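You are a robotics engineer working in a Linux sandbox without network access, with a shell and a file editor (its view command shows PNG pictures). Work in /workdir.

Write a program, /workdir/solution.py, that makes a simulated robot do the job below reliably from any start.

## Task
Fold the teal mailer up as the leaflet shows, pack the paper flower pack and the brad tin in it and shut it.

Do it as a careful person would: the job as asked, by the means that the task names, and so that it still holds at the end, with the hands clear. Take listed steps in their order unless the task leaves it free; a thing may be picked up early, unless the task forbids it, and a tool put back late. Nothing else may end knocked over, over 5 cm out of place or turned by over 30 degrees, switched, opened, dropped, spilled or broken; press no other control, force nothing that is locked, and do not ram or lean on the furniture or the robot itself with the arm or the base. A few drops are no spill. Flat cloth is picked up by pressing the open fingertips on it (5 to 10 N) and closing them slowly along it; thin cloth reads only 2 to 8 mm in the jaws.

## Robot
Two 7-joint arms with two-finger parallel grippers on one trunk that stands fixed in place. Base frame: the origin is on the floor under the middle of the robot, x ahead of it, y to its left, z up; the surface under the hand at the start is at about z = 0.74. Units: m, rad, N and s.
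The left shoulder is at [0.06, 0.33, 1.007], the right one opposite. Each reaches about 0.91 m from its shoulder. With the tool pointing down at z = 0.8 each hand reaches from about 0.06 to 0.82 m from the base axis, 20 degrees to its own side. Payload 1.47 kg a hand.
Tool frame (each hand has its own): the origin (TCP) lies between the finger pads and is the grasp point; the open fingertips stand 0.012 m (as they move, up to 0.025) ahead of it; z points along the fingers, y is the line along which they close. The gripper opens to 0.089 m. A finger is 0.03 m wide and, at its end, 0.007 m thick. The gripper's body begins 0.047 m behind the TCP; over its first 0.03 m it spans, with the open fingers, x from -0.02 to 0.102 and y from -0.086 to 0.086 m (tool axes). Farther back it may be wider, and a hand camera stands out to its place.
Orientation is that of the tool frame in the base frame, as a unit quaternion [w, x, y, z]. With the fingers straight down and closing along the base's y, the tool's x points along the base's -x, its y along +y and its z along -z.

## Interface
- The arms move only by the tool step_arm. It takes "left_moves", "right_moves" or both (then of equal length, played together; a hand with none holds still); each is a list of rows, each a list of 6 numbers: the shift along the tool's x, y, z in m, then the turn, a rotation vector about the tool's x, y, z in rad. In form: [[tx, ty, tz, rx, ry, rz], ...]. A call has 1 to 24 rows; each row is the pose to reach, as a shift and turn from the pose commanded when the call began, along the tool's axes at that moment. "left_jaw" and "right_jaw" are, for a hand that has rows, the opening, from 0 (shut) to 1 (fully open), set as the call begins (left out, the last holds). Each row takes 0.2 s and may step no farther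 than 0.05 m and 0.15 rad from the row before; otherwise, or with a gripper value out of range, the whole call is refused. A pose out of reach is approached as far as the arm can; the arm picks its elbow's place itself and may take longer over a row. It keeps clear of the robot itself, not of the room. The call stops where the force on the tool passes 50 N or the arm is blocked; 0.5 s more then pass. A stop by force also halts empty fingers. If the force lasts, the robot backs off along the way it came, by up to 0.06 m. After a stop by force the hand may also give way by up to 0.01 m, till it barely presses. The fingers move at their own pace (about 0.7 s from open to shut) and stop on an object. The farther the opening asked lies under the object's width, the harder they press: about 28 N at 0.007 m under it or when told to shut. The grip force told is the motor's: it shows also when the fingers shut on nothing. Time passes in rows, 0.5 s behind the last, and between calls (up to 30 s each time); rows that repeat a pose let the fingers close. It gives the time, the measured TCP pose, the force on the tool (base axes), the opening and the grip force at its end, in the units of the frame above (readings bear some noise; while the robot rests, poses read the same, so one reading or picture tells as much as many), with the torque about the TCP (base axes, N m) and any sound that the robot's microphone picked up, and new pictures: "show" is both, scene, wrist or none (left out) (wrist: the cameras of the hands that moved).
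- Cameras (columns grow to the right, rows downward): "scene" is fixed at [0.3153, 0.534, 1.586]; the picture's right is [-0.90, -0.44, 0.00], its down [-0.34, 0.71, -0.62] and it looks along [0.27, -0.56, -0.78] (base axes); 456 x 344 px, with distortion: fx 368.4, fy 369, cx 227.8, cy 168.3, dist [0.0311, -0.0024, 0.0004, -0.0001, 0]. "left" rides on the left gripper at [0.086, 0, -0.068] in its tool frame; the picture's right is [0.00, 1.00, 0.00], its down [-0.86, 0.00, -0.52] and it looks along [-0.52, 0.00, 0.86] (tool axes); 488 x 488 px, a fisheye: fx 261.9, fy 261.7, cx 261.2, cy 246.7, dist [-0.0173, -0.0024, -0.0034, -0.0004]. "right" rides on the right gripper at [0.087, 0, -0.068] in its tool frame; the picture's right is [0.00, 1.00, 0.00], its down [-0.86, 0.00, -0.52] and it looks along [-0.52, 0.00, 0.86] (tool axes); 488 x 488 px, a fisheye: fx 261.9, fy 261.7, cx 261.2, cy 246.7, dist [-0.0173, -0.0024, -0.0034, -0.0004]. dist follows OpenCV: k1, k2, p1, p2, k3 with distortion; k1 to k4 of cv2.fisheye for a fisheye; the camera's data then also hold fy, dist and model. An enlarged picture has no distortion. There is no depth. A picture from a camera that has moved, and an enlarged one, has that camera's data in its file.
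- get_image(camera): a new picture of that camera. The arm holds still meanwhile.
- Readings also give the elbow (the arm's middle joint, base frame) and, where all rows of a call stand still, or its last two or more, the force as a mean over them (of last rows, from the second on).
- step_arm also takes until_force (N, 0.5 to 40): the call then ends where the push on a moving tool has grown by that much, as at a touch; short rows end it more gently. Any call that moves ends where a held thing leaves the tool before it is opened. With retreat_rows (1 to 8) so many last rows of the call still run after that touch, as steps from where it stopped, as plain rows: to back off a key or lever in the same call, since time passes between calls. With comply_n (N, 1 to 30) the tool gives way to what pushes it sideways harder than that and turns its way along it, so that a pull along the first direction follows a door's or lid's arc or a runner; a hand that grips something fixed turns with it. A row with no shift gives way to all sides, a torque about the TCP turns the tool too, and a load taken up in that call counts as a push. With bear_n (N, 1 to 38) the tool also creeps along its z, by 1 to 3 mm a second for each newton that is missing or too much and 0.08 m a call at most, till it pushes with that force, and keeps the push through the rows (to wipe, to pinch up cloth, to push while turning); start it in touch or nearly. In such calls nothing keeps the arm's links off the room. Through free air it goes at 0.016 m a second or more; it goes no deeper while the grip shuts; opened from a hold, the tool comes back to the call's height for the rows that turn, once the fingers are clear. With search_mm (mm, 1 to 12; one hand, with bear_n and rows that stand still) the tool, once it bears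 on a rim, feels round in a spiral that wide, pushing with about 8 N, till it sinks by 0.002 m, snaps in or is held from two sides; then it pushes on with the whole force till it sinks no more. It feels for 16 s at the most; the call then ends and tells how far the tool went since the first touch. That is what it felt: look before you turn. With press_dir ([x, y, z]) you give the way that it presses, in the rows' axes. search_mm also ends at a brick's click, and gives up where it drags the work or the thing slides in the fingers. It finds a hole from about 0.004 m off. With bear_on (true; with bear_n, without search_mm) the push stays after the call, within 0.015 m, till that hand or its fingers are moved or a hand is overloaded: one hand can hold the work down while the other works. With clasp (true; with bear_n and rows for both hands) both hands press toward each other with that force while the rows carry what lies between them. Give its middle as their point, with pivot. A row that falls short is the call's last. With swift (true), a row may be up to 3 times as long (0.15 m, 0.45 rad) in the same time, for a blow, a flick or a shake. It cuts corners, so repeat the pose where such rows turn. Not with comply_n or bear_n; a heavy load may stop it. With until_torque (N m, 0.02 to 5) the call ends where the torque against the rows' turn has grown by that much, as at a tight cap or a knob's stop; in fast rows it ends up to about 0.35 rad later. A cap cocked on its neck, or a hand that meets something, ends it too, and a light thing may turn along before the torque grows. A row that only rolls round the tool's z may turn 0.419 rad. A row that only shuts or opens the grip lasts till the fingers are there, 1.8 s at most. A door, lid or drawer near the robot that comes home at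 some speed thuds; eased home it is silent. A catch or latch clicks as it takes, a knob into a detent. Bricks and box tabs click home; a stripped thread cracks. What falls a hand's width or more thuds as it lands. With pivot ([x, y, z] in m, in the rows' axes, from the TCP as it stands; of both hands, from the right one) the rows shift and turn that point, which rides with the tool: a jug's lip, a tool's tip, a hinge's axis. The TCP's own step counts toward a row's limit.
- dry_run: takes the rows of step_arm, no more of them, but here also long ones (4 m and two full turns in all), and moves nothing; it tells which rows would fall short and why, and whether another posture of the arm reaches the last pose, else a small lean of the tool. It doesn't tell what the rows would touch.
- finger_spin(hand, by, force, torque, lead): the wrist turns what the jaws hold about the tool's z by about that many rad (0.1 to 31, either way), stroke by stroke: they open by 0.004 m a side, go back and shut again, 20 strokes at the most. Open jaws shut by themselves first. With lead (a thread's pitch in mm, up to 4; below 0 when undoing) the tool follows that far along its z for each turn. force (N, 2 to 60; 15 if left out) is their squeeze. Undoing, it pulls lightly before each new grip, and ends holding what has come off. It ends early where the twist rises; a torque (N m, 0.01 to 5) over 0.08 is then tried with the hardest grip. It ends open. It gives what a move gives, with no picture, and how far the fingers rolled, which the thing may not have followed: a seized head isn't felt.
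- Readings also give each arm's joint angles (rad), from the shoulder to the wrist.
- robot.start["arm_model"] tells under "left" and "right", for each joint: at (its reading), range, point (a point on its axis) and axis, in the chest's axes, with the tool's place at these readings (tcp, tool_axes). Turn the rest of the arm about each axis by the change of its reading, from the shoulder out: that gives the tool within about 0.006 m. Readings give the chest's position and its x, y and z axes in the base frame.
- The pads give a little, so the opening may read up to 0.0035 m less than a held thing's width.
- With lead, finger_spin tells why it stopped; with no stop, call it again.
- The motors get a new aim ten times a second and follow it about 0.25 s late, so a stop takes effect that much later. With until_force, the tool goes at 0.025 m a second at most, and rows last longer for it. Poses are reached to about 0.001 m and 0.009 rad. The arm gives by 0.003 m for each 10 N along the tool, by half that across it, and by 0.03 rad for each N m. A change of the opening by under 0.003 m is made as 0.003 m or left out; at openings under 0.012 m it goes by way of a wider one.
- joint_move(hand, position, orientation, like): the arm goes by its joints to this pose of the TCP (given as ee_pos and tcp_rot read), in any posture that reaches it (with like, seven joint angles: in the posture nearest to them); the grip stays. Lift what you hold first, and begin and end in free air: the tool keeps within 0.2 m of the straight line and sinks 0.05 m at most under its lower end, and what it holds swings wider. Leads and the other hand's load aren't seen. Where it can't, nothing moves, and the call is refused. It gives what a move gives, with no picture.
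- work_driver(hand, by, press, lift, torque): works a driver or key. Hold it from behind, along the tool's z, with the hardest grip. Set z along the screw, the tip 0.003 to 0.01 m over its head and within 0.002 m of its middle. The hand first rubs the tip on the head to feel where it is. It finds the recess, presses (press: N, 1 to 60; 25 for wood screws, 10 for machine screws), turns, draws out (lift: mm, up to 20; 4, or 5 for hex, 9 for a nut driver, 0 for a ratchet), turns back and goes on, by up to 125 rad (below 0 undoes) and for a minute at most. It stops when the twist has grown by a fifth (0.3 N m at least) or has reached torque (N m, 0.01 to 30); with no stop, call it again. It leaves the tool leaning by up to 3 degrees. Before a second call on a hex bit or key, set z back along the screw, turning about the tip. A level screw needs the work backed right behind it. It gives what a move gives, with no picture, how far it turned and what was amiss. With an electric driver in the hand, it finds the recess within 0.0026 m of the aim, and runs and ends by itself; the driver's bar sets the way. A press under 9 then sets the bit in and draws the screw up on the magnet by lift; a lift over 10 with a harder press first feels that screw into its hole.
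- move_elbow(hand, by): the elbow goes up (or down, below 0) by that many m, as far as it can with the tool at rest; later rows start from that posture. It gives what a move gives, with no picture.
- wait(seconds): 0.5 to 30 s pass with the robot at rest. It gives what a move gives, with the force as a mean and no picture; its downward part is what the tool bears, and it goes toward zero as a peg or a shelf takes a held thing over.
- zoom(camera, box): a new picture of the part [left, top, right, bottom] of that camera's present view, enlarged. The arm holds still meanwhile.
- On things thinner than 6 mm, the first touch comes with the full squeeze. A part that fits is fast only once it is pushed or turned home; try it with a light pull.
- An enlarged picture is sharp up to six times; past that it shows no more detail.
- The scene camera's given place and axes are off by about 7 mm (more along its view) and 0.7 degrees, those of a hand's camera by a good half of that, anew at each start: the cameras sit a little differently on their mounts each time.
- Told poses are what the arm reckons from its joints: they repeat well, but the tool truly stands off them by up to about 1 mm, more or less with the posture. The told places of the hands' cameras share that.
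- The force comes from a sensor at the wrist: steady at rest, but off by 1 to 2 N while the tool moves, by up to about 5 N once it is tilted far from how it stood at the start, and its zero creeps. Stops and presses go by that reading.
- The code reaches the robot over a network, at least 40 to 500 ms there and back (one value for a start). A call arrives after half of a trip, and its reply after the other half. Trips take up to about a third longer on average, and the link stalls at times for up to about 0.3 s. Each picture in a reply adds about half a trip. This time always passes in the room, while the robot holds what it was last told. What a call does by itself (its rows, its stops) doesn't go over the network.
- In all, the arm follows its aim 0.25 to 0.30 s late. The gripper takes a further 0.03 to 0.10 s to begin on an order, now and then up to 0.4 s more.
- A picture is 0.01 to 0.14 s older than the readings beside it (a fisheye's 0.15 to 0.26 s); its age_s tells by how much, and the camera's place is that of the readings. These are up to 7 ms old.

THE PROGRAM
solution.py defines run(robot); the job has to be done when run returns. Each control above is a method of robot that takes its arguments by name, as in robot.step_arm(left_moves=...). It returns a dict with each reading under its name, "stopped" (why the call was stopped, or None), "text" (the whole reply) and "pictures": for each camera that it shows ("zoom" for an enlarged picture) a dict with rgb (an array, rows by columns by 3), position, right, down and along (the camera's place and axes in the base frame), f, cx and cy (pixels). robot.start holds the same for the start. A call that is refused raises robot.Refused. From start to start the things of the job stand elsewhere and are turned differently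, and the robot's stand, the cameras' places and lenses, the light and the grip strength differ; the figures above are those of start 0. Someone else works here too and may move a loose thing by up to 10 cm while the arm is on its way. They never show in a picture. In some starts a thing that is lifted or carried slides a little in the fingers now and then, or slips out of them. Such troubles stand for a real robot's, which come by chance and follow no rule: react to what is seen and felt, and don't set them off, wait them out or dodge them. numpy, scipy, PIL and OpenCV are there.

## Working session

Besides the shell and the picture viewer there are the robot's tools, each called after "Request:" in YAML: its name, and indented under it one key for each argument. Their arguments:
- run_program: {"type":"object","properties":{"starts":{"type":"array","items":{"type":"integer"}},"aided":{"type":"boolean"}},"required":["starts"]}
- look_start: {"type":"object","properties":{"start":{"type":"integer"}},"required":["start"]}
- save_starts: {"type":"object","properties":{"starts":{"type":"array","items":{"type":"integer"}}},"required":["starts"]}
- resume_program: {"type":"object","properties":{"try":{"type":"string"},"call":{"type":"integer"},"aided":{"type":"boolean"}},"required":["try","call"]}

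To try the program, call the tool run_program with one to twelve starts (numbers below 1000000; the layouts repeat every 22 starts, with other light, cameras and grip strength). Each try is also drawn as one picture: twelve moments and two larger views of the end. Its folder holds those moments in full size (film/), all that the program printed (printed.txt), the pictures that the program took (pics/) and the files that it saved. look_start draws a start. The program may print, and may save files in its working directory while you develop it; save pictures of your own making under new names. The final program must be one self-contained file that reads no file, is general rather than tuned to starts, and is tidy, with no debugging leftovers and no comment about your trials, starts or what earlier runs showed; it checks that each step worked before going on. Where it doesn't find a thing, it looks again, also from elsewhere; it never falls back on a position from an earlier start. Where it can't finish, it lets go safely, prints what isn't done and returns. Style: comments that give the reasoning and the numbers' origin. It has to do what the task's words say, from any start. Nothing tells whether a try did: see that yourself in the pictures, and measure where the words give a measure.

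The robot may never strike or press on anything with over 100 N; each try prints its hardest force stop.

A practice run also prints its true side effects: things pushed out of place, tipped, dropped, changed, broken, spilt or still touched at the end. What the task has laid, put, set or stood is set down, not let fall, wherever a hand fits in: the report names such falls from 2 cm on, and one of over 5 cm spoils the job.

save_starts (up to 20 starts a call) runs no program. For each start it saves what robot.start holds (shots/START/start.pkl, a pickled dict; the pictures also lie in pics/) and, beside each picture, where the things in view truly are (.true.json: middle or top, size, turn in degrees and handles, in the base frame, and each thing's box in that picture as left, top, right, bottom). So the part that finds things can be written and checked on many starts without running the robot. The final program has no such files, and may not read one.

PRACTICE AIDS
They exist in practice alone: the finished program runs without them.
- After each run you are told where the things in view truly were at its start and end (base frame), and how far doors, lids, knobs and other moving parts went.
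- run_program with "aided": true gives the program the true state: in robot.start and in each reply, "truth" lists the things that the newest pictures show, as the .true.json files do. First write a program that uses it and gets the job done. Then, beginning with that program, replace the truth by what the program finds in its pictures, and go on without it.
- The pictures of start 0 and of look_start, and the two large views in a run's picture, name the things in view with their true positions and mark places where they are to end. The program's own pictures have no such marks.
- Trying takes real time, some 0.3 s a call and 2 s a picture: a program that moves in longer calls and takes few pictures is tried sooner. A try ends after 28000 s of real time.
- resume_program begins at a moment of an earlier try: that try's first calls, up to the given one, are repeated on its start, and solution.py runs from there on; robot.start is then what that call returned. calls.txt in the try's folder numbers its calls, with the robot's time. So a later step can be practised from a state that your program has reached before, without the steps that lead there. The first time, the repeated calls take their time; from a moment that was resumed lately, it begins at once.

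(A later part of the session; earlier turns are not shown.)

```bash
cd /workdir; cat w/lib.py
```

```text
import numpy as np, pickle, cv2
from PIL import Image
from scipy.spatial.transform import Rotation as Rot
np.set_printoptions(precision=1,suppress=True,linewidth=200)
def q2R(q): return Rot.from_quat([q[1],q[2],q[3],q[0]]).as_matrix()
def R2q(R):
    q=Rot.from_matrix(R).as_quat(); return [float(q[3]),float(q[0]),float(q[1]),float(q[2])]
def rv(v): return Rot.from_rotvec(v).as_matrix()
def Rz(d): return rv([0,0,np.radians(d)])
def Ry(d): return rv([0,np.radians(d),0])
def Rx(d): return rv([np.radians(d),0,0])
DOWN=np.diag([-1.,1,-1])
V=lambda *a: np.array(a,float)
class Bot:
    def __init__(s,robot):
        s.r=robot; s.last=robot.start; s.cmd={}; s.jaw={}; s.T={}; s.n=0
        for h in ('left','right'): s.sync(h); s.jaw[h]=min(1,s.last[h+'_finger_gap']/0.0888)
        s.note(robot.start)
    def note(s,r):
        s.last=r
        x=[l for l in r.get('text','').split('\n') if not l.startswith(('left','right','chest','time','stopped','taken','stops so'))and l.strip()]
        if x and s.n: print('   TEXT',s.n,[l[:150] for l in x[:2]])
        t=r.get('truth')
        if t:
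            if isinstance(t,dict): t=t['things']
            for x in t: s.T[x['name'].replace('teal mailer ','')]=x
            s.fresh=[x['name'].replace('teal mailer ','') for x in t]
    def pose(s,h): return np.array(s.last[h+'_ee_pos']),q2R(s.last[h+'_tcp_rot'])
    def force(s,h): return np.array(s.last[h+'_wrist_force'])
    def sync(s,h): s.cmd[h]=s.pose(h)
    def path(s,h,way,step,ang):
        p,R=s.cmd[h]; out=[]
        for p1,R1 in way:
            if R1 is None: R1=R
            w=Rot.from_matrix(R.T@R1).as_rotvec()
            n=int(max(1,np.ceil(np.linalg.norm(p1-p)/step-1e-6),np.ceil(np.linalg.norm(w)/ang-1e-6)))
            out+=[(p+(p1-p)*k/n,R@rv(w*k/n)) for k in range(1,n+1)]
            p,R=p1,R1
        return out
    def go(s,step=0.04,ang=0.13,jaw={},hold=0,**kw):
        P={h:s.path(h,kw.pop(h),step,ang) for h in ('left','right') if h in kw}
        n=max(len(v) for v in P.values())+hold
        for h in P: P[h]+=[P[h][-1]]*(n-len(P[h]))
        show=kw.pop('show',None)
        for i in range(0,n,24):
            a=dict(kw)
            for h in P:
                p0,R0=s.cmd[h]
                a[h+'_moves']=[[float(x) for x in np.r_[R0.T@(p-p0),Rot.from_matrix(R0.T@R).as_rotvec()]] for p,R in P[h][i:i+24]]
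                if h in jaw: a[h+'_jaw']=jaw[h]; s.jaw[h]=jaw[h]
            if show and i+24>=n: a['show']=show
            r=s.r.step_arm(**a); s.note(r); s.n+=1
            if r['stopped']:
                for h in P: s.sync(h)
                print('   stopped:',r['stopped']); return r
            for h in P: s.cmd[h]=P[h][min(n,i+24)-1]
            for l in r['text'].split('\n'):
                if 'out of reach' in l: print('   SHORT',l[:220]); s.sync(l.split()[0])
        for h in P:
            e=np.linalg.norm(s.pose(h)[0]-s.cmd[h][0])
            if e>0.012: print('   off',h,round(e*1000,1))
        return r
    def pic(s,cam,name=None):
        r=s.r.get_image(camera=cam); s.n+=1
        t=r.get('truth'); l=s.last; s.note(r); s.last=l
        p=r['pictures'][cam]
        if name: save(p,name)
        return p
    def zoom(s,cam,box,name=None):
        r=s.r.zoom(camera=cam,box=[float(b) for b in box]); s.n+=1
        l=s.last; s.note(r); s.last=l
        p=r['pictures']['zoom']
        if name: save(p,name)
        return p
def save(p,name):
    Image.fromarray(p['rgb']).save(name+'.png'); pickle.dump(p,open(name+'.pkl','wb'))
def project(c,X):
    d=np.asarray(X,float)-c['position']; x,y,z=d@c['right'],d@c['down'],d@c['along']
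    if c.get('model')=='fisheye':
        r=np.hypot(x,y)+1e-12; t=np.arctan2(r,z); k=c['dist']
        td=t*(1+k[0]*t**2+k[1]*t**4+k[2]*t**6+k[3]*t**8); x,y=x/r*td,y/r*td
    else:
        x,y=x/z,y/z
        if 'dist' in c:
            k1,k2,p1,p2,k3=c['dist']; r2=x*x+y*y; g=1+k1*r2+k2*r2**2+k3*r2**3
            x,y=x*g+2*p1*x*y+p2*(r2+2*x*x),y*g+p1*(r2+2*y*y)+2*p2*x*y
    return np.stack([c['f']*x+c['cx'],c.get('fy',c['f'])*y+c['cy']],-1)
def true_frame(T):
    m=T['teal mailer']; c=np.array(m['centre']); c[2]=0.74; th=m['yaw']+90
    best=None
    for a,b,nom in (('left wall top','right wall top',90),):
        pass
    return c,th
TIP=0.025
class Dev(Bot):
    def __init__(s,robot):
        super().__init__(robot); s.c=None
        if 'teal mailer' in s.T: s.frame()
    def frame(s):
        m=s.T['teal mailer']; s.c=np.array(m['centre']); s.c[2]=0.74; th=m['yaw']+90
        a,b=s.T.get('left outer wall'),s.T.get('right outer wall')
        if a and b and 'left outer wall' in s.fresh and 'right outer wall' in s.fresh:
            d=np.array(a['pivot'])-b['pivot']; th=np.degrees(np.arctan2(d[1],d[0]))-90
        s.th=th; s.R=Rz(th)
    def W(s,u,v,z): return s.c+s.R@V(u,v,z)/1000
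    def at(s,u,v,z,R,off=(0,0,0)):
        "tip point (offset in tool axes, mm) at mailer coords; R in mailer frame"
        Rw=s.R@R
        return s.W(u,v,z)-Rw@(V(0,0,TIP)+V(*off)/1000),Rw
    def tip(s,h,off=(0,0,0)):
        p,R=s.pose(h); return s.R.T@(p+R@(V(0,0,TIP)+V(*off)/1000)-s.c)*1000
    def F(s,h): return s.R.T@s.force(h)
    def ang(s,*names):
        if not names: names=[k for k in s.T if 'now' in s.T[k] and abs(s.T[k]['now'])>0.9]
        sh=lambda k:''.join(w[0] for w in k.split()).upper()
        m=s.T['teal mailer']
        return ' '.join(f"{sh(k)}={s.T[k]['now']:.0f}{'' if k in s.fresh else '?'}" for k in names if k in s.T)+f" | M {s.R.T@(np.array(m['centre'])-s.c)*1000} {m['yaw']+90-s.th:.0f} t{m['tilt']}"
    def rep(s,msg,*names):
        print(f"[{s.n}] {msg}: L{s.tip('left')} F{s.F('left')} R{s.tip('right')} F{s.F('right')}",s.ang(*names))
    def snap(s,name,u=20,v=0,z=40,size=0.2):
        c=s.r.start['pictures'].get('scene') if 'pictures' in s.r.start else None
        if c is None: c=getattr(s,'sc',None) or s.pic('scene')
        s.sc=c
        X=s.W(u,v,z); x,y=project(c,X); w=size*c['f']/((X-c['position'])@c['along'])
        return s.zoom('scene',[max(0,x-w),max(0,y-.75*w),min(456,x+w),min(344,y+.75*w)],name)
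def tipz(g): return 25.6-55+np.sqrt(55**2-(g/2-8.5)**2)-25.0
def pad(g,side): return (0,side*g/2,tipz(g))
def jm(b,h,pose,like=None):
    kw={} if like is None else {'like':like}
    r=b.r.joint_move(hand=h,position=[float(x) for x in pose[0]],orientation=R2q(pose[1]),**kw); b.note(r); b.n+=1; b.cmd[h]=pose
    return r
def tdir(b,h,d): return [float(x) for x in b.cmd[h][1].T@b.R@V(*d)]
def hold(b,h,u,v,R,f=15):
    b.go(**{h:[b.at(u,v,15,R)]},jaw={h:0})
    b.go(**{h:[b.at(u,v,0,R)]},step=0.002,until_force=3)
    b.go(**{h:[b.cmd[h]]},bear_n=f,bear_on=True,hold=4,press_dir=tdir(b,h,(0,0,-1))); b.sync(h)
sn=lambda a:np.sin(np.radians(a)); cs=lambda a:np.cos(np.radians(a))
SG={'left':1,'right':-1}; OT={'left':'right','right':'left'}
def ori(d,c):
    z=-V(*d)/np.linalg.norm(d); x=V(*c)-z*(V(*c)@z); x/=np.linalg.norm(x)
    return np.c_[x,np.cross(z,x),z]
def fw(b,h,f,a=0,r=35,v=65,psi=60,back=0,du=0,dz=0,cam=1):
    "pinch pose on the front wall; floor raised by a about the back hinge"
    s=SG[h]; e=V(-cs(a+f),0,sn(a+f)); y=V(0,s,0); d=cs(psi)*e+sn(psi)*y
    p=V(53.5-107*cs(a)+du,s*v,1.4+107*sn(a)+dz)+r*e+back*d
    return b.at(*p,ori(d,cam*(sn(psi)*e-cs(psi)*y)))
def dry(b,h,way):
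    p0,R0=b.cmd[h]
    rows=[[float(x) for x in np.r_[R0.T@(p-p0),Rot.from_matrix(R0.T@R).as_rotvec()]] for p,R in way]
    return b.r.dry_run(**{h+'_moves':rows})['text']
def J(b,h): return np.round(b.last[h+'_joint angles'],2).tolist()
def fk(m,q):
    R=np.eye(3); t=V(0,0,1.007); P=[];A=[]
    for i in range(7):
        p=V(*m['point'][i]);a=V(*m['axis'][i]);a/=np.linalg.norm(a)
        P.append(R@p+t);A.append(R@a)
        Q=rv(a*(q[i]-m['at'][i])); t=t+R@(p-Q@p); R=R@Q
    return R@V(*m['tcp'])+t,R@np.array(m['tool_axes']).T,np.array(P),np.array(A)
def ik(m,p,R,q,fix=(),it=80):
    q=np.array(q,float)
    for k in range(it):
        x,Rt,P,A=fk(m,q); e=np.r_[p-x,0.3*Rot.from_matrix(R@Rt.T).as_rotvec()]
        if np.linalg.norm(e)<2e-4: break
        J=np.vstack([np.cross(A,x-P).T,0.3*A.T]); J[:,list(fix)]=0
        dq=J.T@np.linalg.solve(J@J.T+1e-4*np.eye(6),e); q=q+dq*min(1,0.3/np.abs(dq).max())
    return q,np.linalg.norm(e)
def posture(m,pose,j3=0):
    "elbow-up joint angles for the pose"
    if not np.isscalar(j3): return ik(m,*pose,j3)[0]
    p,R=pose; rg=np.array(m['range']); w=p-R[:,2]*.25-fk(m,m['at'])[2][0]
    az=np.arctan2(w[1],w[0])*m['axis'][0][2]; best=None
    for j5 in (0,-1.5,1.5):
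        for j7 in (-2,0,2):
            q,e=ik(m,p,R,[az-j3,0,j3,1.6,j5,1.4,j7],fix=(2,)); q=(q+np.pi)%(2*np.pi)-np.pi
            c=e*1e3+10*np.maximum(0,np.maximum(rg[:,0]+.1-q,q-rg[:,1]+.1)).sum()+(q[5]<0)*3+abs(q[1])*.1+abs(q[0])*.1
            if best is None or c<best[0]: best=c,q
    return best[1]

def vise(b,h,f=90,**k): return fw(b,h,f,**{**dict(v=45,psi=20,cam=-1),**k})
def tl(s,tau,cam=(-1,0,0),az=0):
    "tool tilted outward by tau; az>0 swings the body toward the robot"
    return ori((-sn(tau)*sn(az),s*sn(tau)*cs(az),cs(tau)),cam)
import os
def models(b):
    return b.r.start.get('arm_model') or pickle.load(open('/workdir/shots/0/start.pkl','rb'))['arm_model']
def jp(b,h,pose,j3=0):
    q=posture(b.M[h],pose,j3); r=jm(b,h,pose,[float(x) for x in q])
    if np.abs(np.array(J(b,h))-q).max()>.3: print('  posture',np.round(q,2).tolist(),J(b,h))
def shift(b,pose,u=0,v=0,z=0): return pose[0]+b.R@V(u,v,z)/1000,pose[1]
def tsh(pose,x=0,y=0,z=0): return pose[0]+pose[1]@V(x,y,z)/1000,pose[1]
def jaw(b,h,g,hold=3): return b.go(**{h:[b.cmd[h]]},jaw={h:g/88.8},hold=hold)
def setframe(b,x,y=0,th=0): b.c=V(x,y,.74); b.th=th; b.R=Rz(th)
def earpose(b,h,k,u,s,z=30,tau=55,az=0):
    "k=+1 back ear, -1 front; tip's upper corner at (k*u, s)"
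    return b.at(k*u,SG[h]*s,z,tl(SG[h],tau,(0,0,1),az),(13,0,-3))
def eararc(b,h,k,phis,r=38,uh=55):
    w=lambda p:np.clip((p-100)/80,0,1)
    return [earpose(b,h,k,(55+19*w(p) if k>0 else 53.5)-r*sn(p)+6*cs(p),85+r*cs(p)+6*sn(p),az=(k>0)*25*np.clip((p-70)/70,0,1)) for p in phis]
D2=lambda a:V(cs(a),sn(a))
def rolled(b,pose,side,rho):
    "pose turned about the floor's far side edge so that this side rises"
    c=b.W(0,-side*88.3,0); Q=b.R@Rx(side*rho)@b.R.T
    return c+Q@(pose[0]-c),Q@pose[1]
def fork(b,h,sz,tau,g,finger,u=-16):
    "finger=+1: inner pad's tip at (s,z); -1: outer pad's tip"
    p=V(*sz)+finger*g/2*V(cs(tau),-sn(tau))
    return b.at(u,SG[h]*p[0],p[1],tl(SG[h],tau),(0,0,tipz(g)))
def strip(th,be,r,rho=0):
    H=V(-88.3,1.4)+176.6*D2(rho)+61*D2(th)+6.7*D2(th+be/2)
    return H+r*D2(th+be)+5*D2(th+be-90)
def push(b,h,th,be,r,tau,rho=0,g=36,ds=0,dz=0):
    return fork(b,h,strip(th,be,r,rho)+3.5*V(cs(tau),-sn(tau))+V(ds,dz),tau,g,1)
def earvise(b,h,s=85,z=14,lean=11,g=0):
    return b.at(0,SG[h]*s,z,ori((-sn(lean),0,cs(lean)),(-1,0,0)),(0,0,tipz(g)))
def wedgepose(b,h,u,z,s=93): return b.at(u,SG[h]*s,z,ori((-sn(10),0,cs(10)),(0,SG[h],0)))

def drag(b,h,de,R,g=15,s=86):
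    "rear tip's outer corner on the back ear's chamfer, wall leaning de"
    Q=ori((-sn(17),0,cs(17)),(0,SG[h],0)); k=np.sign(Q[0,1])
    return b.at(53.5-R*cs(54+de),SG[h]*s,1.4+R*sn(54+de),Q,(0,k*(g/2+6.5),tipz(g)))
def snd(b): return [l for l in b.last['text'].split('\n') if any(w in l.lower() for w in ('click','heard','sound','thud'))]

def go2(b,h,pose,j3=0,g=None,park=(-50,250,210)):
    "change posture at a parking place, then go straight to the pose"
    P=b.W(park[0],SG[h]*park[1],park[2]); p,R=b.cmd[h]
    b.go(**{h:[(V(p[0],p[1],max(p[2],P[2]-.03)),R),(P,R)]},step=.048,**({} if g is None else dict(jaw={h:g/88.8})))
    jp(b,h,(P,pose[1]),j3); b.go(**{h:[(V(pose[0][0],pose[0][1],max(pose[0][2],P[2]-.05)),pose[1]),pose]},step=.045)
def cdrag(b,h,de,R=58.3,lam=10.5,s=82,dz=0,tau=8):
    "closed tip's rear corner on the back ear's chamfer"
    l=lam-de; Q=ori((-sn(l),SG[h]*sn(tau),cs(l)),(-1,0,0))
    return b.at(53.5-R*cs(55.8+de),SG[h]*s,1.4+R*sn(55.8+de)+dz,Q,(-16,0,0.6))

Q_EAR=[-1.2,1.15,1.85,2.1,-0.85,1.65,-2.2]
Q_ROLL=[-1.27,1.48,1.74,1.89,2.63,-1.09,0.46]

HINGE=V(55.5,0,62.1)
def lidaxes(lam): return V(-sn(lam),0,cs(lam)),V(-cs(lam),0,-sn(lam))
def wingpose(b,h,w,lam=-2,back=0,l=68,d=30,psi=30):
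    e,n=lidaxes(lam); y=V(0,SG[h],0); D=cs(w)*y+sn(w)*n; k=cs(psi)*e+sn(psi)*D
    return b.at(*(HINGE+l*e+77*y+d*D+back*k),ori(k,sn(psi)*e-cs(psi)*D))
def flappose(b,h,phi,lam=-2,back=0,r=24,v=35,psi=30,cam=1):
    e,n=lidaxes(lam); y=V(0,SG[h],0); f=cs(phi)*e+sn(phi)*n; k=cs(psi)*f+sn(psi)*y
    return b.at(*(HINGE+104*e+v*y+r*f+back*k),ori(k,cam*(cs(psi)*y-sn(psi)*f)))
def vgrip(b,h,lam,phi,G=50,back=0,cam=1,v=0):
    e,n=lidaxes(lam); f=cs(phi)*e+sn(phi)*n; k=(e-f)/np.linalg.norm(e-f)
    depth=G/2*np.tan(np.radians(phi/2))-1.4/cs(phi/2)
    return b.at(*(HINGE+104*e+V(0,SG[h]*v,0)+(back-depth)*k),ori(k,(0,cam*SG[h],0)),(0,0,tipz(G)))
def backstop(b,h,u=56,z=30,tau=35,lean=20,cam=1):
    return b.at(u,0,z,ori((np.tan(np.radians(lean)),SG[h]*np.tan(np.radians(tau)),1),(cam,0,0)),(-15*cam,0,0))
Q_WING=[-1.4,1.77,2.01,2.28,-1.08,1.63,-0.6]
Q_FLAP=[-0.27,0.09,-0.1,2.32,1.05,1.5,0.75]
Q_V=[-1.03,1.32,1.9,1.91,-0.91,1.97,-0.51]
Q_STOP=[-0.15,0.03,0.04,2.12,0.55,1.43,-0.4]
def slant(h,fwd,out,cam): return ori((np.tan(np.radians(fwd)),SG[h]*np.tan(np.radians(out)),1),cam)
def presser(b,h,lam,l=48,up=0,v=5,cam=1):
    "closed tip's robot-side corner on the lid"
    e,n=lidaxes(lam); R=slant(h,0,0,(0,cam*SG[h],0)); k=np.sign(R[0,1])
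    return b.at(*(HINGE+l*e-1.4*n+V(0,SG[h]*v,up)),R,(0,-k*5*min(1,(90-lam)/15),0))
def pusher(b,h,lam,phi,r=42,off=0,v=10,cam=-1):
    e,n=lidaxes(lam); f=cs(phi)*e+sn(phi)*n; m=sn(phi)*e-cs(phi)*n
    return b.at(*(HINGE+104*e+r*f+(1.4+off+5)*m+V(0,SG[h]*v,0)),slant(h,-40,0,(0,cam*SG[h],0)),(0,0,-4))
Q_PRESS=[0.62,-0.29,-0.6,2.4,0.33,0.99,1.43]
```

```bash
cd /workdir; for f in e5 f_ears e15 f_side e19; do echo "#### $f"; cat w/$f.py; done
```

```text
#### e5
def run(robot):
    b=Dev(robot); b.M=MODEL; b.pic('scene'); b.frame(); print(b.c.tolist(),b.th)
    b.go(left=[b.at(0,185,150,DOWN)],right=[b.at(0,-185,150,DOWN)],jaw={'left':50/88.8,'right':0})
    K=dict(psi=0,cam=1,v=55)
    RP=tl(-1,15,(1,0,0))
    jp(b,'right',b.at(15,-45,100,RP)); hold(b,'right',15,-45,RP,22)
    n=V(sn(45),0,cs(45))
    F0=lambda k,du=0,dz=0,r=26: shift(b,fw(b,'left',45,r=r,**K),n[0]*k+du,0,n[2]*k+dz)
    jp(b,'left',F0(-30,-15,90))
    b.go(left=[F0(-30,-15)],step=.02); b.go(left=[F0(-28),F0(0),F0(0,r=35)],step=.006); b.rep('fork','front wall')
    jaw(b,'left',0); b.rep('shut','front wall')
    b.go(left=[fw(b,'left',f,**K) for f in np.linspace(45,90,7)]); b.rep('up','front wall')
    b.go(right=[b.at(15,-45,30,RP),b.at(-20,-150,120,RP)],jaw={'right':40/88.8}); b.rep('free','front wall')
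    setframe(b,.455); b.go(left=[fw(b,'left',90,**K)],step=.01); b.rep('dragged','front wall')
    P=dict(psi=65,v=65)
    jp(b,'right',fw(b,'right',90,back=80,dz=60,**P)); b.go(right=[fw(b,'right',90,back=60,**P),fw(b,'right',90,**P)],step=.015); jaw(b,'right',0); b.rep('both','front wall')
    jaw(b,'left',30); b.go(left=[fw(b,'left',90,back=100,**K)])
    RL=tl(1,15,(0,1,0))
    jaw(b,'left',0,0); jp(b,'left',b.at(248,35,90,RL)); hold(b,'left',248,35,RL,12); b.rep('pin')
    T=lambda a: fw(b,'right',90-58*a/140,a,**P)
    for a0,a1 in ((0,40),(40,100),(100,130),(130,138),(138,143)):
        r=b.go(right=[T(a) for a in np.linspace(a0,a1,11)[1:]],step=.015); b.pic('right'); b.rep(a1,'front wall','back wall','lid','right back ear'); print(J(b,'right'))
        if r['stopped']: return
    b.snap('a',80,0,50)
    b.go(right=[T(a) for a in np.linspace(143,80,10)[1:]],step=.02); b.rep(80,'front wall','back wall','lid')
    b.go(left=[b.at(248,35,15,RL),b.at(248,200,60,RL),b.at(100,260,150,RL)]); b.rep('unpinned','front wall','back wall','lid')
    b.go(right=[T(a) for a in np.linspace(80,0,12)[1:]],step=.02)
    setframe(b,.495); b.go(right=[T(0)],step=.01); b.pic('left'); b.snap('b',20,0,60); b.rep('down')
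#### f_ears
def ears(b,h):
    N=[h+' back ear',h+' front ear','back wall','front wall','lid',h+' lid wing']
    def rep(m): print(f'[{b.n}] {m}',b.tip(h),'F',b.F(h),b.ang(*N))
    jp(b,h,earpose(b,h,1,95,190,110))
    b.go(**{h:[earpose(b,h,1,95,170),earpose(b,h,1,95,122)]},jaw={h:0},step=.02); b.pic(h); rep('behind')
    for p0,p1 in ((-10,90),(90,150),(150,170)):
        b.go(**{h:eararc(b,h,1,np.linspace(p0,p1,int((p1-p0)/10)+2))},step=.008); rep(p1)
    b.snap(h+'e1',0,0,40,.15)
    b.go(**{h:eararc(b,h,1,np.linspace(170,70,9))+[earpose(b,h,1,25,170,45)]},step=.015); rep('out')
    b.go(**{h:[earpose(b,h,-1,75,170,45),earpose(b,h,-1,75,122)]},step=.02)
    for p0,p1 in ((-10,150),(150,165)):
        b.go(**{h:eararc(b,h,-1,np.linspace(p0,p1,int((p1-p0)/10)+2))},step=.008); rep(p1)
        if abs(b.F(h)[0])>7: break
    b.go(**{h:eararc(b,h,-1,np.linspace(p1,70,9))+[earpose(b,h,-1,25,170,60),earpose(b,h,-1,25,190,130)]},step=.015); b.pic(h,h+'e2'); rep('out')
def wedge(b):
    h,o='right','left'
    N=[h+' back ear',h+' front ear','back wall','front wall','lid']
    go2(b,h,wedgepose(b,h,0,110,150),0,15); b.go(right=[wedgepose(b,h,10,85),drag(b,h,36,72)]); b.pic(h); b.rep('over',*N)
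    b.go(right=[drag(b,h,de,R) for de,R in ((36,60),(29,59),(22,59),(15,59),(8,59),(2,59),(-1,58),(-2,55))],step=.003); b.rep('wedged',*N)
    jaw(b,o,20); b.go(left=[vise(b,o,back=80)]); go2(b,o,earvise(b,o,90,110),-1.3,40); b.pic(o,'b'); b.rep('above',*N)
    b.go(left=[earvise(b,o,90,50),earvise(b,o,90,14),earvise(b,o)],step=.01); jaw(b,o,0)
    b.go(right=[drag(b,h,0,80),wedgepose(b,h,-10,110,150)],step=.02); b.pic(h,'d'); b.rep('free')
#### e15
def run(robot):
    try: go(robot)
    except SystemExit: print('abort')
def go(robot):
    b=Dev(robot); b.M=MODEL; b.pic('right'); b.frame(); print(b.c.tolist(),b.th)
    h,o='right','left'
    N=['back wall','front wall','lid','right back ear','right front ear']
    de=90-b.T['back wall']['now']
    go2(b,h,shift(b,cdrag(b,h,de,100),-20),Q_EAR,0); b.go(right=[cdrag(b,h,de,70)],step=.01); b.pic(h,'a'); b.rep('over',*N)
    b.go(right=[cdrag(b,h,de)],step=.003); b.rep('on',*N)
    b.go(right=[cdrag(b,h,d) for d in np.linspace(de,6,6)],step=.003); b.rep('6',*N)
    b.go(right=[cdrag(b,h,1.5)],step=.003); b.rep('1.5',*N)
    b.go(right=[cdrag(b,h,1.5,dz=-2,lam=15)],step=.003); b.rep('pressed',*N); print(J(b,h))
    jaw(b,o,20); b.go(left=[vise(b,o,back=80)]); go2(b,o,earvise(b,o,90,110),Q_EAR,40); b.pic(o,'b'); b.rep('above',*N)
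    b.go(left=[earvise(b,o,90,50),earvise(b,o,90,14),earvise(b,o)],step=.01); jaw(b,o,0)
    b.go(right=[cdrag(b,h,1.5,dz=30,lam=15),shift(b,cdrag(b,h,1.5,dz=70),-20,-80)],step=.02); b.pic(h,'d'); b.rep('free'); b.frame()
    if not 86.5<b.T['back wall']['now']<90.6: return
    side(b,'right',Q_ROLL); press(b,'right')
#### f_side
def side(b,h,j3=-1.2):
    o=OT[h]; s=SG[h]; G=36
    N=[h+' outer wall',h+' wall top',h+' inner wall',h+' back ear',h+' front ear','back wall','front wall']
    def rep(m,sh=None):
        t=b.tip(h); print(f'[{b.n}] {m}',t[1:],'F',b.F(h),'V',b.F(o),b.ang(*N))
        if np.abs(b.F(h)).max()>19: raise SystemExit
    v0=b.cmd[o]
    if j3 is not None: go2(b,h,push(b,h,15,0,45,62,15,ds=50,dz=70),j3,G)
    b.go(**{o:[rolled(b,v0,s,r) for r in (5,10,15)],h:[push(b,h,15,0,45,62,15,ds=45,dz=-14)]},step=.02); b.pic(h,h+'s0'); rep('rolled')
    b.go(**{h:[push(b,h,15,0,45,62,15,dz=-14)]},step=.015)
    K=np.linspace(0,1,11)
    b.go(**{o:[rolled(b,v0,s,15*(1-k)) for k in K],h:[push(b,h,15+35*k,0,45,62,15*(1-k),dz=-14*(1-k)) for k in K]}); rep('50')
    b.go(**{h:[push(b,h,50+40*k,0,45,62-17*k) for k in K]}); b.pic(h,h+'s1'); rep('90')
    b.go(**{h:[push(b,h,90,45*k,45-9*k,45-7*k) for k in K]+[push(b,h,90,45+45*k,36-9*k,38-8*k) for k in K]}); rep('b90')
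    b.go(**{h:[fork(b,h,(90.2,z),tau,G,-1) for z,tau in ((44,24),(34,14),(24,4),(8,0))]},step=.003); rep('deep')
    for g in (26,18,10,0):
        b.go(**{h:[fork(b,h,(90,8),0,max(g+2,9),-1)]*3},jaw={h:g/88.8},step=.003)
    rep(b.last[h+'_finger_gap'])
    p=b.cmd[h]; jaw(b,h,24,1); b.go(**{h:[shift(b,p,z=70)]},step=.01); jaw(b,h,0,2)
    b.go(**{h:[fork(b,h,(82,z),0,0,0) for z in (66,57)]},step=.003); rep('pressed')
    b.go(**{h:[fork(b,h,(85,80),0,0,0)]},step=.01); b.pic(h,h+'s2'); rep('up')
#### e19
def run(robot):
    b=Dev(robot); b.M=MODEL; b.pic('right'); b.frame(); print(b.c.tolist(),b.th)
    h='right'
    go2(b,h,earvise(b,h,85,100),Q_EAR,30); b.go(right=[earvise(b,h,85,50),earvise(b,h)],step=.015); jaw(b,h,0,1); b.rep('vise','back wall')
    side(b,'left',Q_ROLL)
    jaw(b,h,26,1); b.go(right=[earvise(b,h,85,90),earvise(b,h,200,150)],left=[fork(b,'left',(85,90),0,0,0),fork(b,'left',(200,150),0,0,0)],step=.015)
    b.snap('c',20,0,60); b.pic('right','d'); b.rep('end')
```

```bash
cd /workdir; for f in f_lid f_shut plan k2 fake; do echo "#### $f"; cat w/$f.py; done; cat w/last.sh w/mk.sh
```

```text
#### f_lid
LN=['lid','tuck flap','left lid wing','right lid wing','back wall']
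def wings(b):
    K=dict(cam=1,psi=65,v=50,r=28)
    go2(b,'left',wingpose(b,'left',0,back=60),Q_WING,30); b.go(left=[wingpose(b,'left',0)],step=.015); jaw(b,'left',0,1); b.rep('wing',*LN)
    h='right'
    go2(b,h,flappose(b,h,0,back=50,**K),Q_FLAP,30); b.go(right=[flappose(b,h,0,**K)],step=.015); jaw(b,h,0,1); b.pic(h,'a'); b.rep('flap',*LN)
    b.go(right=[flappose(b,h,p,**K) for p in np.linspace(0,100,15)]); b.rep('100',*LN)
    b.go(right=[flappose(b,h,p,**K) for p in np.linspace(100,52,8)]); jaw(b,h,24,1)
    b.go(right=[flappose(b,h,52,back=60,**K)],step=.02); b.rep('creased',*LN)
    go2(b,h,wingpose(b,h,0,back=60),Q_WING,30); b.go(right=[wingpose(b,h,0)],step=.015); jaw(b,h,0,1); b.pic(h,'b'); b.rep('wings',*LN)
    both=lambda A,**k: b.go(left=[wingpose(b,'left',*a) for a in A],right=[wingpose(b,'right',*a) for a in A],**k)
    both([(w,) for w in np.linspace(0,92,16)]); b.pic(h,'c'); b.rep('92',*LN)
    both([(92,l) for l in np.linspace(-2,25,6)]); b.rep('25',*LN)
    both([(92,l) for l in np.linspace(25,48,6)]); b.pic(h,'d'); b.rep('48',*LN)
    both([(92,48)]*2,jaw={'left':12/88.8,'right':12/88.8}); b.rep('open',*LN)
    both([(92,48,55)],step=.01); b.pic(h,'e'); b.rep('out',*LN); b.snap('f',0,0,80,.15)
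#### f_shut
def shut(b):
    P=lambda h,back,out,z=0: shift(b,wingpose(b,h,88,48,back),0,SG[h]*out,z)
    def letgo(h):
        b.go(**{h:[P(h,0,3)]*2},jaw={h:22/88.8}); b.rep('open',*LN)
        b.go(**{h:[P(h,42,3),P(h,42,50),P(h,42,50,70)]},step=.012); b.pic(h); b.rep('out',*LN)
    h,o='right','left'
    b.go(left=[P(o,0,0)],right=[P(h,0,0)]); b.sync(h)
    letgo(h); b.sync(h)
    go2(b,h,presser(b,h,48,up=30),Q_PRESS,0); b.pic(h,'a'); b.rep('over',*LN)
    b.go(right=[presser(b,h,48)],step=.005); b.rep('on',*LN)
    letgo(o); b.sync(o)
    b.go(left=[pusher(b,o,48,50,off=30)],jaw={o:0}); b.pic(o,'b'); b.rep('over',*LN)
    for path in (((48,50),(48,70)),((48,80),(48,90)),((48,100),(48,112)),((52,112),(56,112)),((60,112,40),(66,110,32))):
        b.go(left=[pusher(b,o,*a) for a in path],right=[presser(b,h,a[0]) for a in path],step=.005); b.rep(path[-1],*LN)
    b.pic(o,'c'); b.snap('f',0,0,80,.15)
    b.go(left=[pusher(b,o,66,110,32,off=30),shift(b,pusher(b,o,66,110,32,off=30),0,120,60)],step=.02); b.pic(o); b.rep('off',*LN)
    b.go(right=[presser(b,h,l) for l in (72,78,84)],step=.003); b.rep(84,*LN)
    b.go(right=[presser(b,h,90,up=15),presser(b,h,90,88,up=15),presser(b,h,90,88,up=-2)],step=.004); b.rep(90,*LN)
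    b.go(right=[presser(b,h,90,88,up=80)],step=.02); b.r.wait(seconds=5); b.pic(h,'d'); b.rep('end',*LN); b.snap('g',0,0,50,.15)
#### plan
import sys; sys.path.insert(0,'/workdir/w')
from k2 import *
def sc(h,Q):
    rg=np.array(M[h]['range']); q=Q[:,:7]; el=np.array([fk(M[h],x)[2][3] for x in q[::2]]); y=el[:,1]*SG[h]
    parts=[(q-rg[:,0]).min(),(rg[:,1]-q).min(),np.abs(q[:,5]).min()-.05,np.abs(q[:,1]).min()+.25 if np.abs(np.diff(q[:,2])).max()>.12 else 9,(el[:,2].min()-.92)*5,(y.min()-.08)*4,(.72-y.max())*4,q[:,3].min()-.2]
    return min(min(parts),.6)-30*Q[:,7].max()-2*max(0,np.abs(np.diff(q,axis=0)).max()-.25),el
def plan(name,h,way,n=40,top=3):
    res=[]
    for q in family(h,way[0],n):
        Q=follow(h,q,way,.04,.13); s,el=sc(h,Q); res.append((s,q,Q,el))
    res.sort(key=lambda r:-r[0])
    for s,q,Q,el in res[:top]:
        print(f'{name:8s} {s:5.2f}',np.round(q,2).tolist(),' '.join(f'{a:.1f}:{b:.1f}' for a,b in zip(Q.min(0)[:7],Q.max(0)[:7])),f'elb y{el[:,1].min():.2f}:{el[:,1].max():.2f} z{el[:,2].min():.2f}')
def parked(b,h,way,park=(-50,250,210)):
    P=b.W(park[0],SG[h]*park[1],park[2]); p,R=way[0]
    return [(P,R),(V(p[0],p[1],max(p[2],P[2]-.05)),R)]+way
#### k2
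import sys; sys.path.insert(0,'/workdir/w')
from lib import *
M=pickle.load(open('/workdir/shots/0/start.pkl','rb'))['arm_model']
np.set_printoptions(precision=2)
class F:
    def __init__(s,x,y=0,th=0): s.c=V(x,y,.74); s.R=Rz(th)
    W=Dev.W; at=Dev.at
def follow(h,q,way,step=.015,ang=.06):
    out=[]; p,R=fk(M[h],q)[:2]
    for p1,R1 in way:
        w=Rot.from_matrix(R.T@R1).as_rotvec(); n=int(max(1,np.linalg.norm(p1-p)/step,np.linalg.norm(w)/ang))
        for k in range(1,n+1): q,e=ik(M[h],p+(p1-p)*k/n,R@rv(w*k/n),q,it=30); out.append(np.r_[q,e])
        p,R=p1,R1
    return np.array(out)
def check(name,h,way,j3=0):
    q=posture(M[h],way[0],j3); Q=follow(h,q,way)
    el=np.array([fk(M[h],x[:7])[2][3] for x in Q[::3]])
    print(f'{name:14s}',' '.join(f'{a:5.2f}:{b:5.2f}' for a,b in zip(Q.min(0)[:7],Q.max(0)[:7])),f'e{Q[:,7].max():.3f} dq{np.abs(np.diff(Q[:,:7],axis=0)).max():.2f} elbow',el.min(0))
def family(h,pose,n=40,seed=0):
    rng=np.random.default_rng(seed); rg=np.array(M[h]['range']); out=[]
    for k in range(n*4):
        q,e=ik(M[h],*pose,rng.uniform(rg[:,0]*.6,rg[:,1]*.8),it=60); q=(q+np.pi)%(2*np.pi)-np.pi
        if e<1e-3 and (q>rg[:,0]).all() and (q<rg[:,1]).all() and fk(M[h],q)[2][3][2]>.95 and all(np.abs(q-o).max()>.25 for o in out): out.append(q)
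        if len(out)>=n: break
    return out
def score(h,Q):
    rg=np.array(M[h]['range']); q=Q[:,:7]
    return min((q-rg[:,0]).min(),(rg[:,1]-q).min()+.1,.4)-30*Q[:,7].max()-2*max(0,np.abs(np.diff(q,axis=0)).max()-.15)
def search(name,h,way,n=24,top=2):
    res=[]
    for q in family(h,way[0],n):
        Q=follow(h,q,way,.03,.1); res.append((score(h,Q),q,Q))
    res.sort(key=lambda r:-r[0])
    for s,q,Q in res[:top]:
        el=np.array([fk(M[h],x[:7])[2][3] for x in Q[::3]])
        print(f'{name:12s} {s:5.2f}',q,' '.join(f'{a:5.2f}:{b:5.2f}' for a,b in zip(Q.min(0)[:7],Q.max(0)[:7])),f'e{Q[:,7].max():.3f} dq{np.abs(np.diff(Q[:,:7],axis=0)).max():.2f} elb',el.min(0))
#### fake
"kinematic stand-in: python w/fake.py [x y th] runs solution.py, warns on joint limits / reach / row sizes"
import sys,io,contextlib; sys.path.insert(0,'/workdir/w')
from lib import *
class Fake:
    class Refused(Exception): pass
    def __init__(s,x=.446,y=-.016,th=6,n=13):
        s.st=pickle.load(open(f'/workdir/shots/{n}/start.pkl','rb')); s.M=s.st['arm_model']; s.t=0; s.n=0
        s.q={h:np.array(s.M[h]['at']) for h in s.M}; s.cmd={h:fk(s.M[h],s.q[h])[:2] for h in s.M}; s.g={h:.0888 for h in s.M}
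        s.truth=[dict(name='teal mailer',centre=[x,y,.742],yaw=th-90,tilt=0)]
        s.start={**s.st,**s.read()}; s.log=[]
    def read(s):
        r=dict(stopped=None,text='',time=s.t,truth=s.truth,pictures={**s.st['pictures'],'zoom':s.st['pictures']['scene']})
        for h in s.M:
            p,R=s.cmd[h]; r.update({h+'_ee_pos':list(p),h+'_tcp_rot':R2q(R),h+'_wrist_force':[0,0,0],h+'_torque':[0,0,0],h+'_finger_gap':s.g[h],h+'_grasp_force':0,h+'_joint angles':list(s.q[h])})
        return r
    def warn(s,m):
        import inspect
        ln=[f.lineno for f in inspect.stack() if f.filename.endswith('solution.py')][::-1]
        s.log.append(f'call {s.n} line {ln[:3]}: {m}')
    def step_arm(s,**k):
        s.n+=1
        for h in s.M:
            rows=k.get(h+'_moves')
            if rows is None: continue
            assert 1<=len(rows)<=24
            if h+'_jaw' in k: assert 0<=k[h+'_jaw']<=1; s.g[h]=k[h+'_jaw']*.0888
            p0,R0=s.cmd[h]; rg=np.array(s.M[h]['range']); bad=None
            for r in rows:
                p,R=p0+R0@V(*r[:3]),R0@rv(r[3:]); pp,Rp=s.cmd[h]; w=Rot.from_matrix(Rp.T@R).as_rotvec()
                assert np.linalg.norm(p-pp)<=.05 and (np.linalg.norm(w)<=.15 or np.linalg.norm(w[:2])<1e-3),'row too long'
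                for f in (.5,1):
                    q,e=ik(s.M[h],pp+(p-pp)*f,Rp@rv(w*f),s.q[h],it=30); dq=np.abs(q-s.q[h]).max(); s.q[h]=q
                    m=min((q-rg[:,0]).min(),(rg[:,1]-q).min())
                    if e>1e-3 or m<.08 or dq>.35: bad=f'{h} e{e:.3f} dq{dq:.2f} q{np.round(q,2).tolist()}'
                s.cmd[h]=p,R
            if bad: s.warn(bad)
            n=len(rows)
        s.t+=n*.2+.8; return s.read()
    def joint_move(s,hand,position,orientation,like=None):
        s.n+=1; p,R=V(*position),q2R(orientation); q,e=ik(s.M[hand],p,R,like or s.q[hand]); rg=np.array(s.M[hand]['range'])
        if e>1e-3 or min((q-rg[:,0]).min(),(rg[:,1]-q).min())<.05: s.warn(f'joint_move {hand} e{e:.3f} {np.round(q,2).tolist()}')
        s.q[hand]=q; s.cmd[hand]=p,R; s.t+=4; return s.read()
    def get_image(s,**k): s.n+=1; s.t+=.5; return s.read()
    zoom=wait=dry_run=get_image
if __name__=='__main__':
    import os,importlib.util
    f=Fake(*map(float,sys.argv[1:])); os.makedirs('/tmp/fk',exist_ok=True); os.chdir('/tmp/fk')
    sp=importlib.util.spec_from_file_location('solution','/workdir/solution.py'); m=importlib.util.module_from_spec(sp); sp.loader.exec_module(m)
    with contextlib.redirect_stdout(io.StringIO()): m.run(f)
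    print('\n'.join(f.log)); print('fake ok: calls',f.n,'time',round(f.t))
#!/bin/bash
cd /workdir; d=$(ls -dt runs/*/ | head -1); echo $d; cut -c1-220 $d/printed.txt | grep -v "stopped in row.*as much as was asked"
#!/bin/bash
cd /workdir; cat w/lib.py "$@" > solution.py; python3 -m py_compile solution.py
```

```bash
cd /workdir; python3 - <<'E'
import pickle,json,glob,numpy as np
np.set_printoptions(precision=3,suppress=True,linewidth=200)
s=pickle.load(open('shots/0/start.pkl','rb'))
print(s.keys())
for k,p in s['pictures'].items(): print(k,{a:(b if a!='rgb' else b.shape) for a,b in p.items()})
print(s['text'][:1500])
for n in range(22):
    s=pickle.load(open(f'shots/{n}/start.pkl','rb'))
    T={}
    for f in glob.glob(f'shots/{n}/pics/*.true.json'):
        j=json.load(open(f)); j=j['things'] if isinstance(j,dict) else j
        for t in j: T[t['name']]=t
    g=lambda k:(np.round(T[k]['centre'][:2],3).tolist(),round(T[k].get('yaw',0))) if k in T else None
    print(n,np.array(s['left_ee_pos']),np.round(s['left_tcp_rot'],2),np.array(s['right_ee_pos']),np.round(s['right_tcp_rot'],2),g('teal mailer'),g('paper flower pack'),g('brad tin'),np.round(s['chest position'],3))
print(list(T))
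for k in ('paper flower pack','brad tin','teal mailer'): print(T[k])
E
```

```text
dict_keys(['stopped', 'text', 'time', 'left_ee_pos', 'left_tcp_rot', 'left_wrist_force', 'left_torque', 'left_finger_gap', 'left_grasp_force', 'left_joint angles', 'left_elbow', 'right_ee_pos', 'right_tcp_rot', 'right_wrist_force', 'right_torque', 'right_finger_gap', 'right_grasp_force', 'right_joint angles', 'right_elbow', 'chest position', 'chest axes', 'pictures', 'arm_model'])
scene {'position': array([0.315, 0.534, 1.586]), 'right': array([-0.899, -0.438,  0.   ]), 'down': array([-0.343,  0.706, -0.62 ]), 'along': array([ 0.271, -0.557, -0.785]), 'f': 368.4, 'cx': 227.8, 'cy': 168.3, 'fy': 369.0, 'dist': array([ 0.031, -0.002,  0.   , -0.   ,  0.   ]), 'model': 'radial', 'age_s': 0.102, 'rgb': (344, 456, 3)}
right {'position': array([ 0.342, -0.176,  1.086]), 'right': array([-0.,  1.,  0.]), 'down': array([0.857, 0.   , 0.516]), 'along': array([ 0.516,  0.   , -0.857]), 'f': 261.9, 'cx': 261.2, 'cy': 246.7, 'fy': 261.7, 'dist': array([-0.017, -0.002, -0.003, -0.   ]), 'model': 'fisheye', 'age_s': 0.191, 'rgb': (488, 488, 3)}
left {'position': array([0.325, 0.211, 1.125]), 'right': array([ 0.001,  1.   , -0.   ]), 'down': array([ 0.857, -0.001,  0.515]), 'along': array([ 0.515, -0.001, -0.857]), 'f': 261.9, 'cx': 261.2, 'cy': 246.7, 'fy': 261.7, 'dist': array([-0.017, -0.002, -0.003, -0.   ]), 'model': 'fisheye', 'age_s': 0.201, 'rgb': (488, 488, 3)}
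time: 0.0
left_ee_pos: [0.4117, 0.2111, 1.0588]
left_tcp_rot: [0.0, 0.0, 1.0, 0.0]
left_wrist_force: [0.0, 0.0, 0.0]
left_torque: [0.0, 0.0, 0.0]
left_finger_gap: 0.0888
left_grasp_force: 0.1
left_joint angles: [0.656, -0.382, -0.271, 2.14, -0.101, 1.374, -2.719]
left_elbow: [0.019, 0.3791, 1.2981]
right_ee_pos: [0.4282, -0.1756, 1.0183]
right_tcp_rot: [0.0, -0.001, 1.0, 0.0]
right_wrist_force: [0.0, 0.0, 0.0]
right_torque: [0.0, 0.0, 0.0]
right_finger_gap: 0.0888
right_grasp_force: 0.2
right_joint angles: [1.435, -0.449, -0.876, 2.154, -0.353, 1.304, -2.436]
right_elbow: [0.0871, -0.431, 1.2861]
chest position: [0.0001, -0.0, 1.0069]
chest axes: [[1.0, 0.0004, 0.0], [-0.0004, 1.0, 0.0], [0.0, 0.0, 1.0]]
0 [0.412 0.211 1.059] [0. 0. 1. 0.] [ 0.428 -0.176  1.018] [ 0. -0.  1.  0.] ([0.506, -0.006], -128) ([0.597, 0.325], 5) ([0.549, -0.319], -174) [ 0.    -0.     1.007]
1 [0.472 0.641 1.046] [0. 0. 1. 0.] [ 0.323 -0.632  0.977] [-0.  0.  1.  0.] ([0.594, -0.072], -82) ([0.668, 0.239], -163) ([0.671, -0.35], 155) [ 0.    -0.     1.007]
2 [0.435 0.156 1.052] [-0. -0.  1.  0.] [ 0.249 -0.554  1.031] [0. 0. 1. 0.] ([0.536, -0.095], -91) ([0.587, 0.312], -121) ([0.602, -0.366], 33) [-0.    -0.     1.007]
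3 [0.454 0.088 1.038] [-0.  0.  1.  0.] [ 0.447 -0.368  1.002] [ 0.  0.  1. -0.] ([0.556, -0.164], -101) ([0.634, 0.274], -11) ([0.655, -0.373], 40) [ 0.    -0.     1.007]
4 [0.515 0.196 0.979] [0. 0. 1. 0.] [ 0.384 -0.26   1.083] [0. 0. 1. 0.] ([0.553, -0.062], -104) ([0.612, 0.23], 126) ([0.639, -0.376], -65) [-0.     0.     1.007]
5 [0.447 0.204 0.987] [0. 0. 1. 0.] [ 0.353 -0.603  1.013] [ 0. -0.  1.  0.] ([0.485, 0.025], -62) ([0.522, 0.246], 61) ([0.56, -0.325], -125) [-0.     0.     1.007]
6 [0.308 0.645 1.08 ] [0. 0. 1. 0.] [ 0.452 -0.099  1.006] [0. 0. 1. 0.] ([0.585, 0.125], -60) ([0.625, 0.369], 77) ([0.651, -0.276], -106) [-0.    -0.     1.007]
7 [0.448 0.113 0.973] [ 0. -0.  1.  0.] [ 0.421 -0.193  1.08 ] [0. 0. 1. 0.] ([0.551, -0.014], -106) ([0.539, 0.272], -165) ([0.574, -0.402], -27) [ 0.    -0.     1.007]
8 [0.427 0.179 1.017] [0. 0. 1. 0.] [ 0.486 -0.221  0.998] [0. 0. 1. 0.] ([0.51, -0.024], -82) ([0.509, 0.353], -17) ([0.579, -0.312], 151) [0.    0.    1.007]
9 [0.551 0.316 1.024] [ 0. -0.  1.  0.] [ 0.439 -0.148  1.037] [ 0. -0.  1.  0.] ([0.598, 0.081], -57) ([0.664, 0.335], -37) ([0.628, -0.219], -178) [-0.     0.     1.007]
10 [0.547 0.328 1.013] [ 0. -0.  1.  0.] [ 0.38  -0.094  1.063] [0. 0. 1. 0.] ([0.461, 0.081], -77) ([0.538, 0.397], -59) ([0.489, -0.297], -149) [0.    0.    1.007]
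11 [0.39  0.035 1.059] [ 0. -0.  1.  0.] [ 0.382 -0.262  1.063] [0. 0. 1. 0.] ([0.491, -0.131], -90) ([0.537, 0.154], 13) ([0.531, -0.4], -105) [-0.     0.     1.007]
12 [0.473 0.64  0.999] [0. 0. 1. 0.] [ 0.323 -0.633  1.029] [0. 0. 1. 0.] ([0.595, -0.079], -94) ([0.592, 0.265], -92) ([0.676, -0.352], -164) [-0.     0.     1.007]
13 [0.475 0.245 0.976] [ 0. -0.  1.  0.] [ 0.471 -0.265  0.982] [ 0. -0.  1.  0.] ([0.536, -0.007], -84) ([0.558, 0.322], 82) ([0.56, -0.358], 81) [ 0.    -0.     1.007]
14 [0.416 0.203 1.069] [ 0. -0.  1.  0.] [ 0.614 -0.205  0.976] [0. 0. 1. 0.] ([0.595, 0.042], -96) ([0.651, 0.362], 169) ([0.676, -0.166], -83) [ 0.    -0.     1.007]
15 [0.39  0.039 1.084] [0. 0. 1. 0.] [ 0.456 -0.349  1.023] [0. 0. 1. 0.] ([0.581, -0.195], -89) ([0.658, 0.215], -37) ([0.657, -0.461], 10) [ 0.    -0.     1.007]
16 [0.468 0.646 0.993] [0. 0. 1. 0.] [ 0.327 -0.628  1.078] [0. 0. 1. 0.] ([0.554, -0.067], -101) ([0.607, 0.25], -109) ([0.677, -0.317], -123) [0.    0.    1.007]
17 [0.386 0.067 1.079] [0. 0. 1. 0.] [ 0.38  -0.376  1.059] [ 0. -0.  1.  0.] ([0.565, -0.209], -72) ([0.541, 0.163], 57) ([0.546, -0.395], -18) [ 0.    -0.     1.007]
18 [0.403 0.226 1.059] [ 0.  0.  1. -0.] [ 0.435 -0.159  1.048] [0. 0. 1. 0.] ([0.517, 0.052], -97) ([0.622, 0.33], -96) ([0.558, -0.286], -112) [-0.    -0.     1.007]
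19 [0.334 0.622 1.054] [0. 0. 1. 0.] [ 0.371 -0.582  1.03 ] [0. 0. 1. 0.] ([0.613, 0.073], -68) ([0.646, 0.316], -109) ([0.66, -0.322], -154) [-0.     0.     1.007]
20 [0.37  0.129 1.077] [0. 0. 1. 0.] [ 0.485 -0.262  0.988] [0. 0. 1. 0.] ([0.488, -0.071], -91) ([0.5, 0.263], 114) ([0.573, -0.391], -13) [-0.     0.     1.007]
21 [ 0.463 -0.001  0.986] [-0.  0.  1.  0.] [ 0.44  -0.384  1.004] [ 0.  0.  1. -0.] ([0.531, -0.203], -129) ([0.49, 0.183], 43) ([0.563, -0.444], 137) [0.    0.    1.007]
['teal mailer', 'paper flower pack', 'teal mailer inside', 'brad tin', 'teal mailer left front ear', 'teal mailer right inner wall', 'teal mailer right wall top', 'teal mailer right outer wall', 'teal mailer right back ear', 'teal mailer front wall', 'teal mailer right front ear', 'teal mailer left outer wall', 'teal mailer right lid wing', 'teal mailer left wall top', 'teal mailer left inner wall', 'teal mailer back wall']
{'name': 'paper flower pack', 'centre': [0.49, 0.183, 0.749], 'size': [0.075, 0.046, 0.018], 'yaw': 43.0, 'tilt': 0, 'foot_top_z': [0.74, 0.758], 'box': [367, 175, 419, 238]}
{'name': 'brad tin', 'centre': [0.563, -0.444, 0.749], 'size': [0.049, 0.049, 0.018], 'yaw': 137.0, 'tilt': 0, 'foot_top_z': [0.74, 0.758], 'box': [26, 238, 46, 264]}
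{'name': 'teal mailer', 'centre': [0.531, -0.203, 0.741], 'size': [0.176, 0.107, 0.003], 'yaw': -129.0, 'tilt': 0, 'foot_top_z': [0.74, 0.743], 'box': [77, 161, 195, 284]}
```

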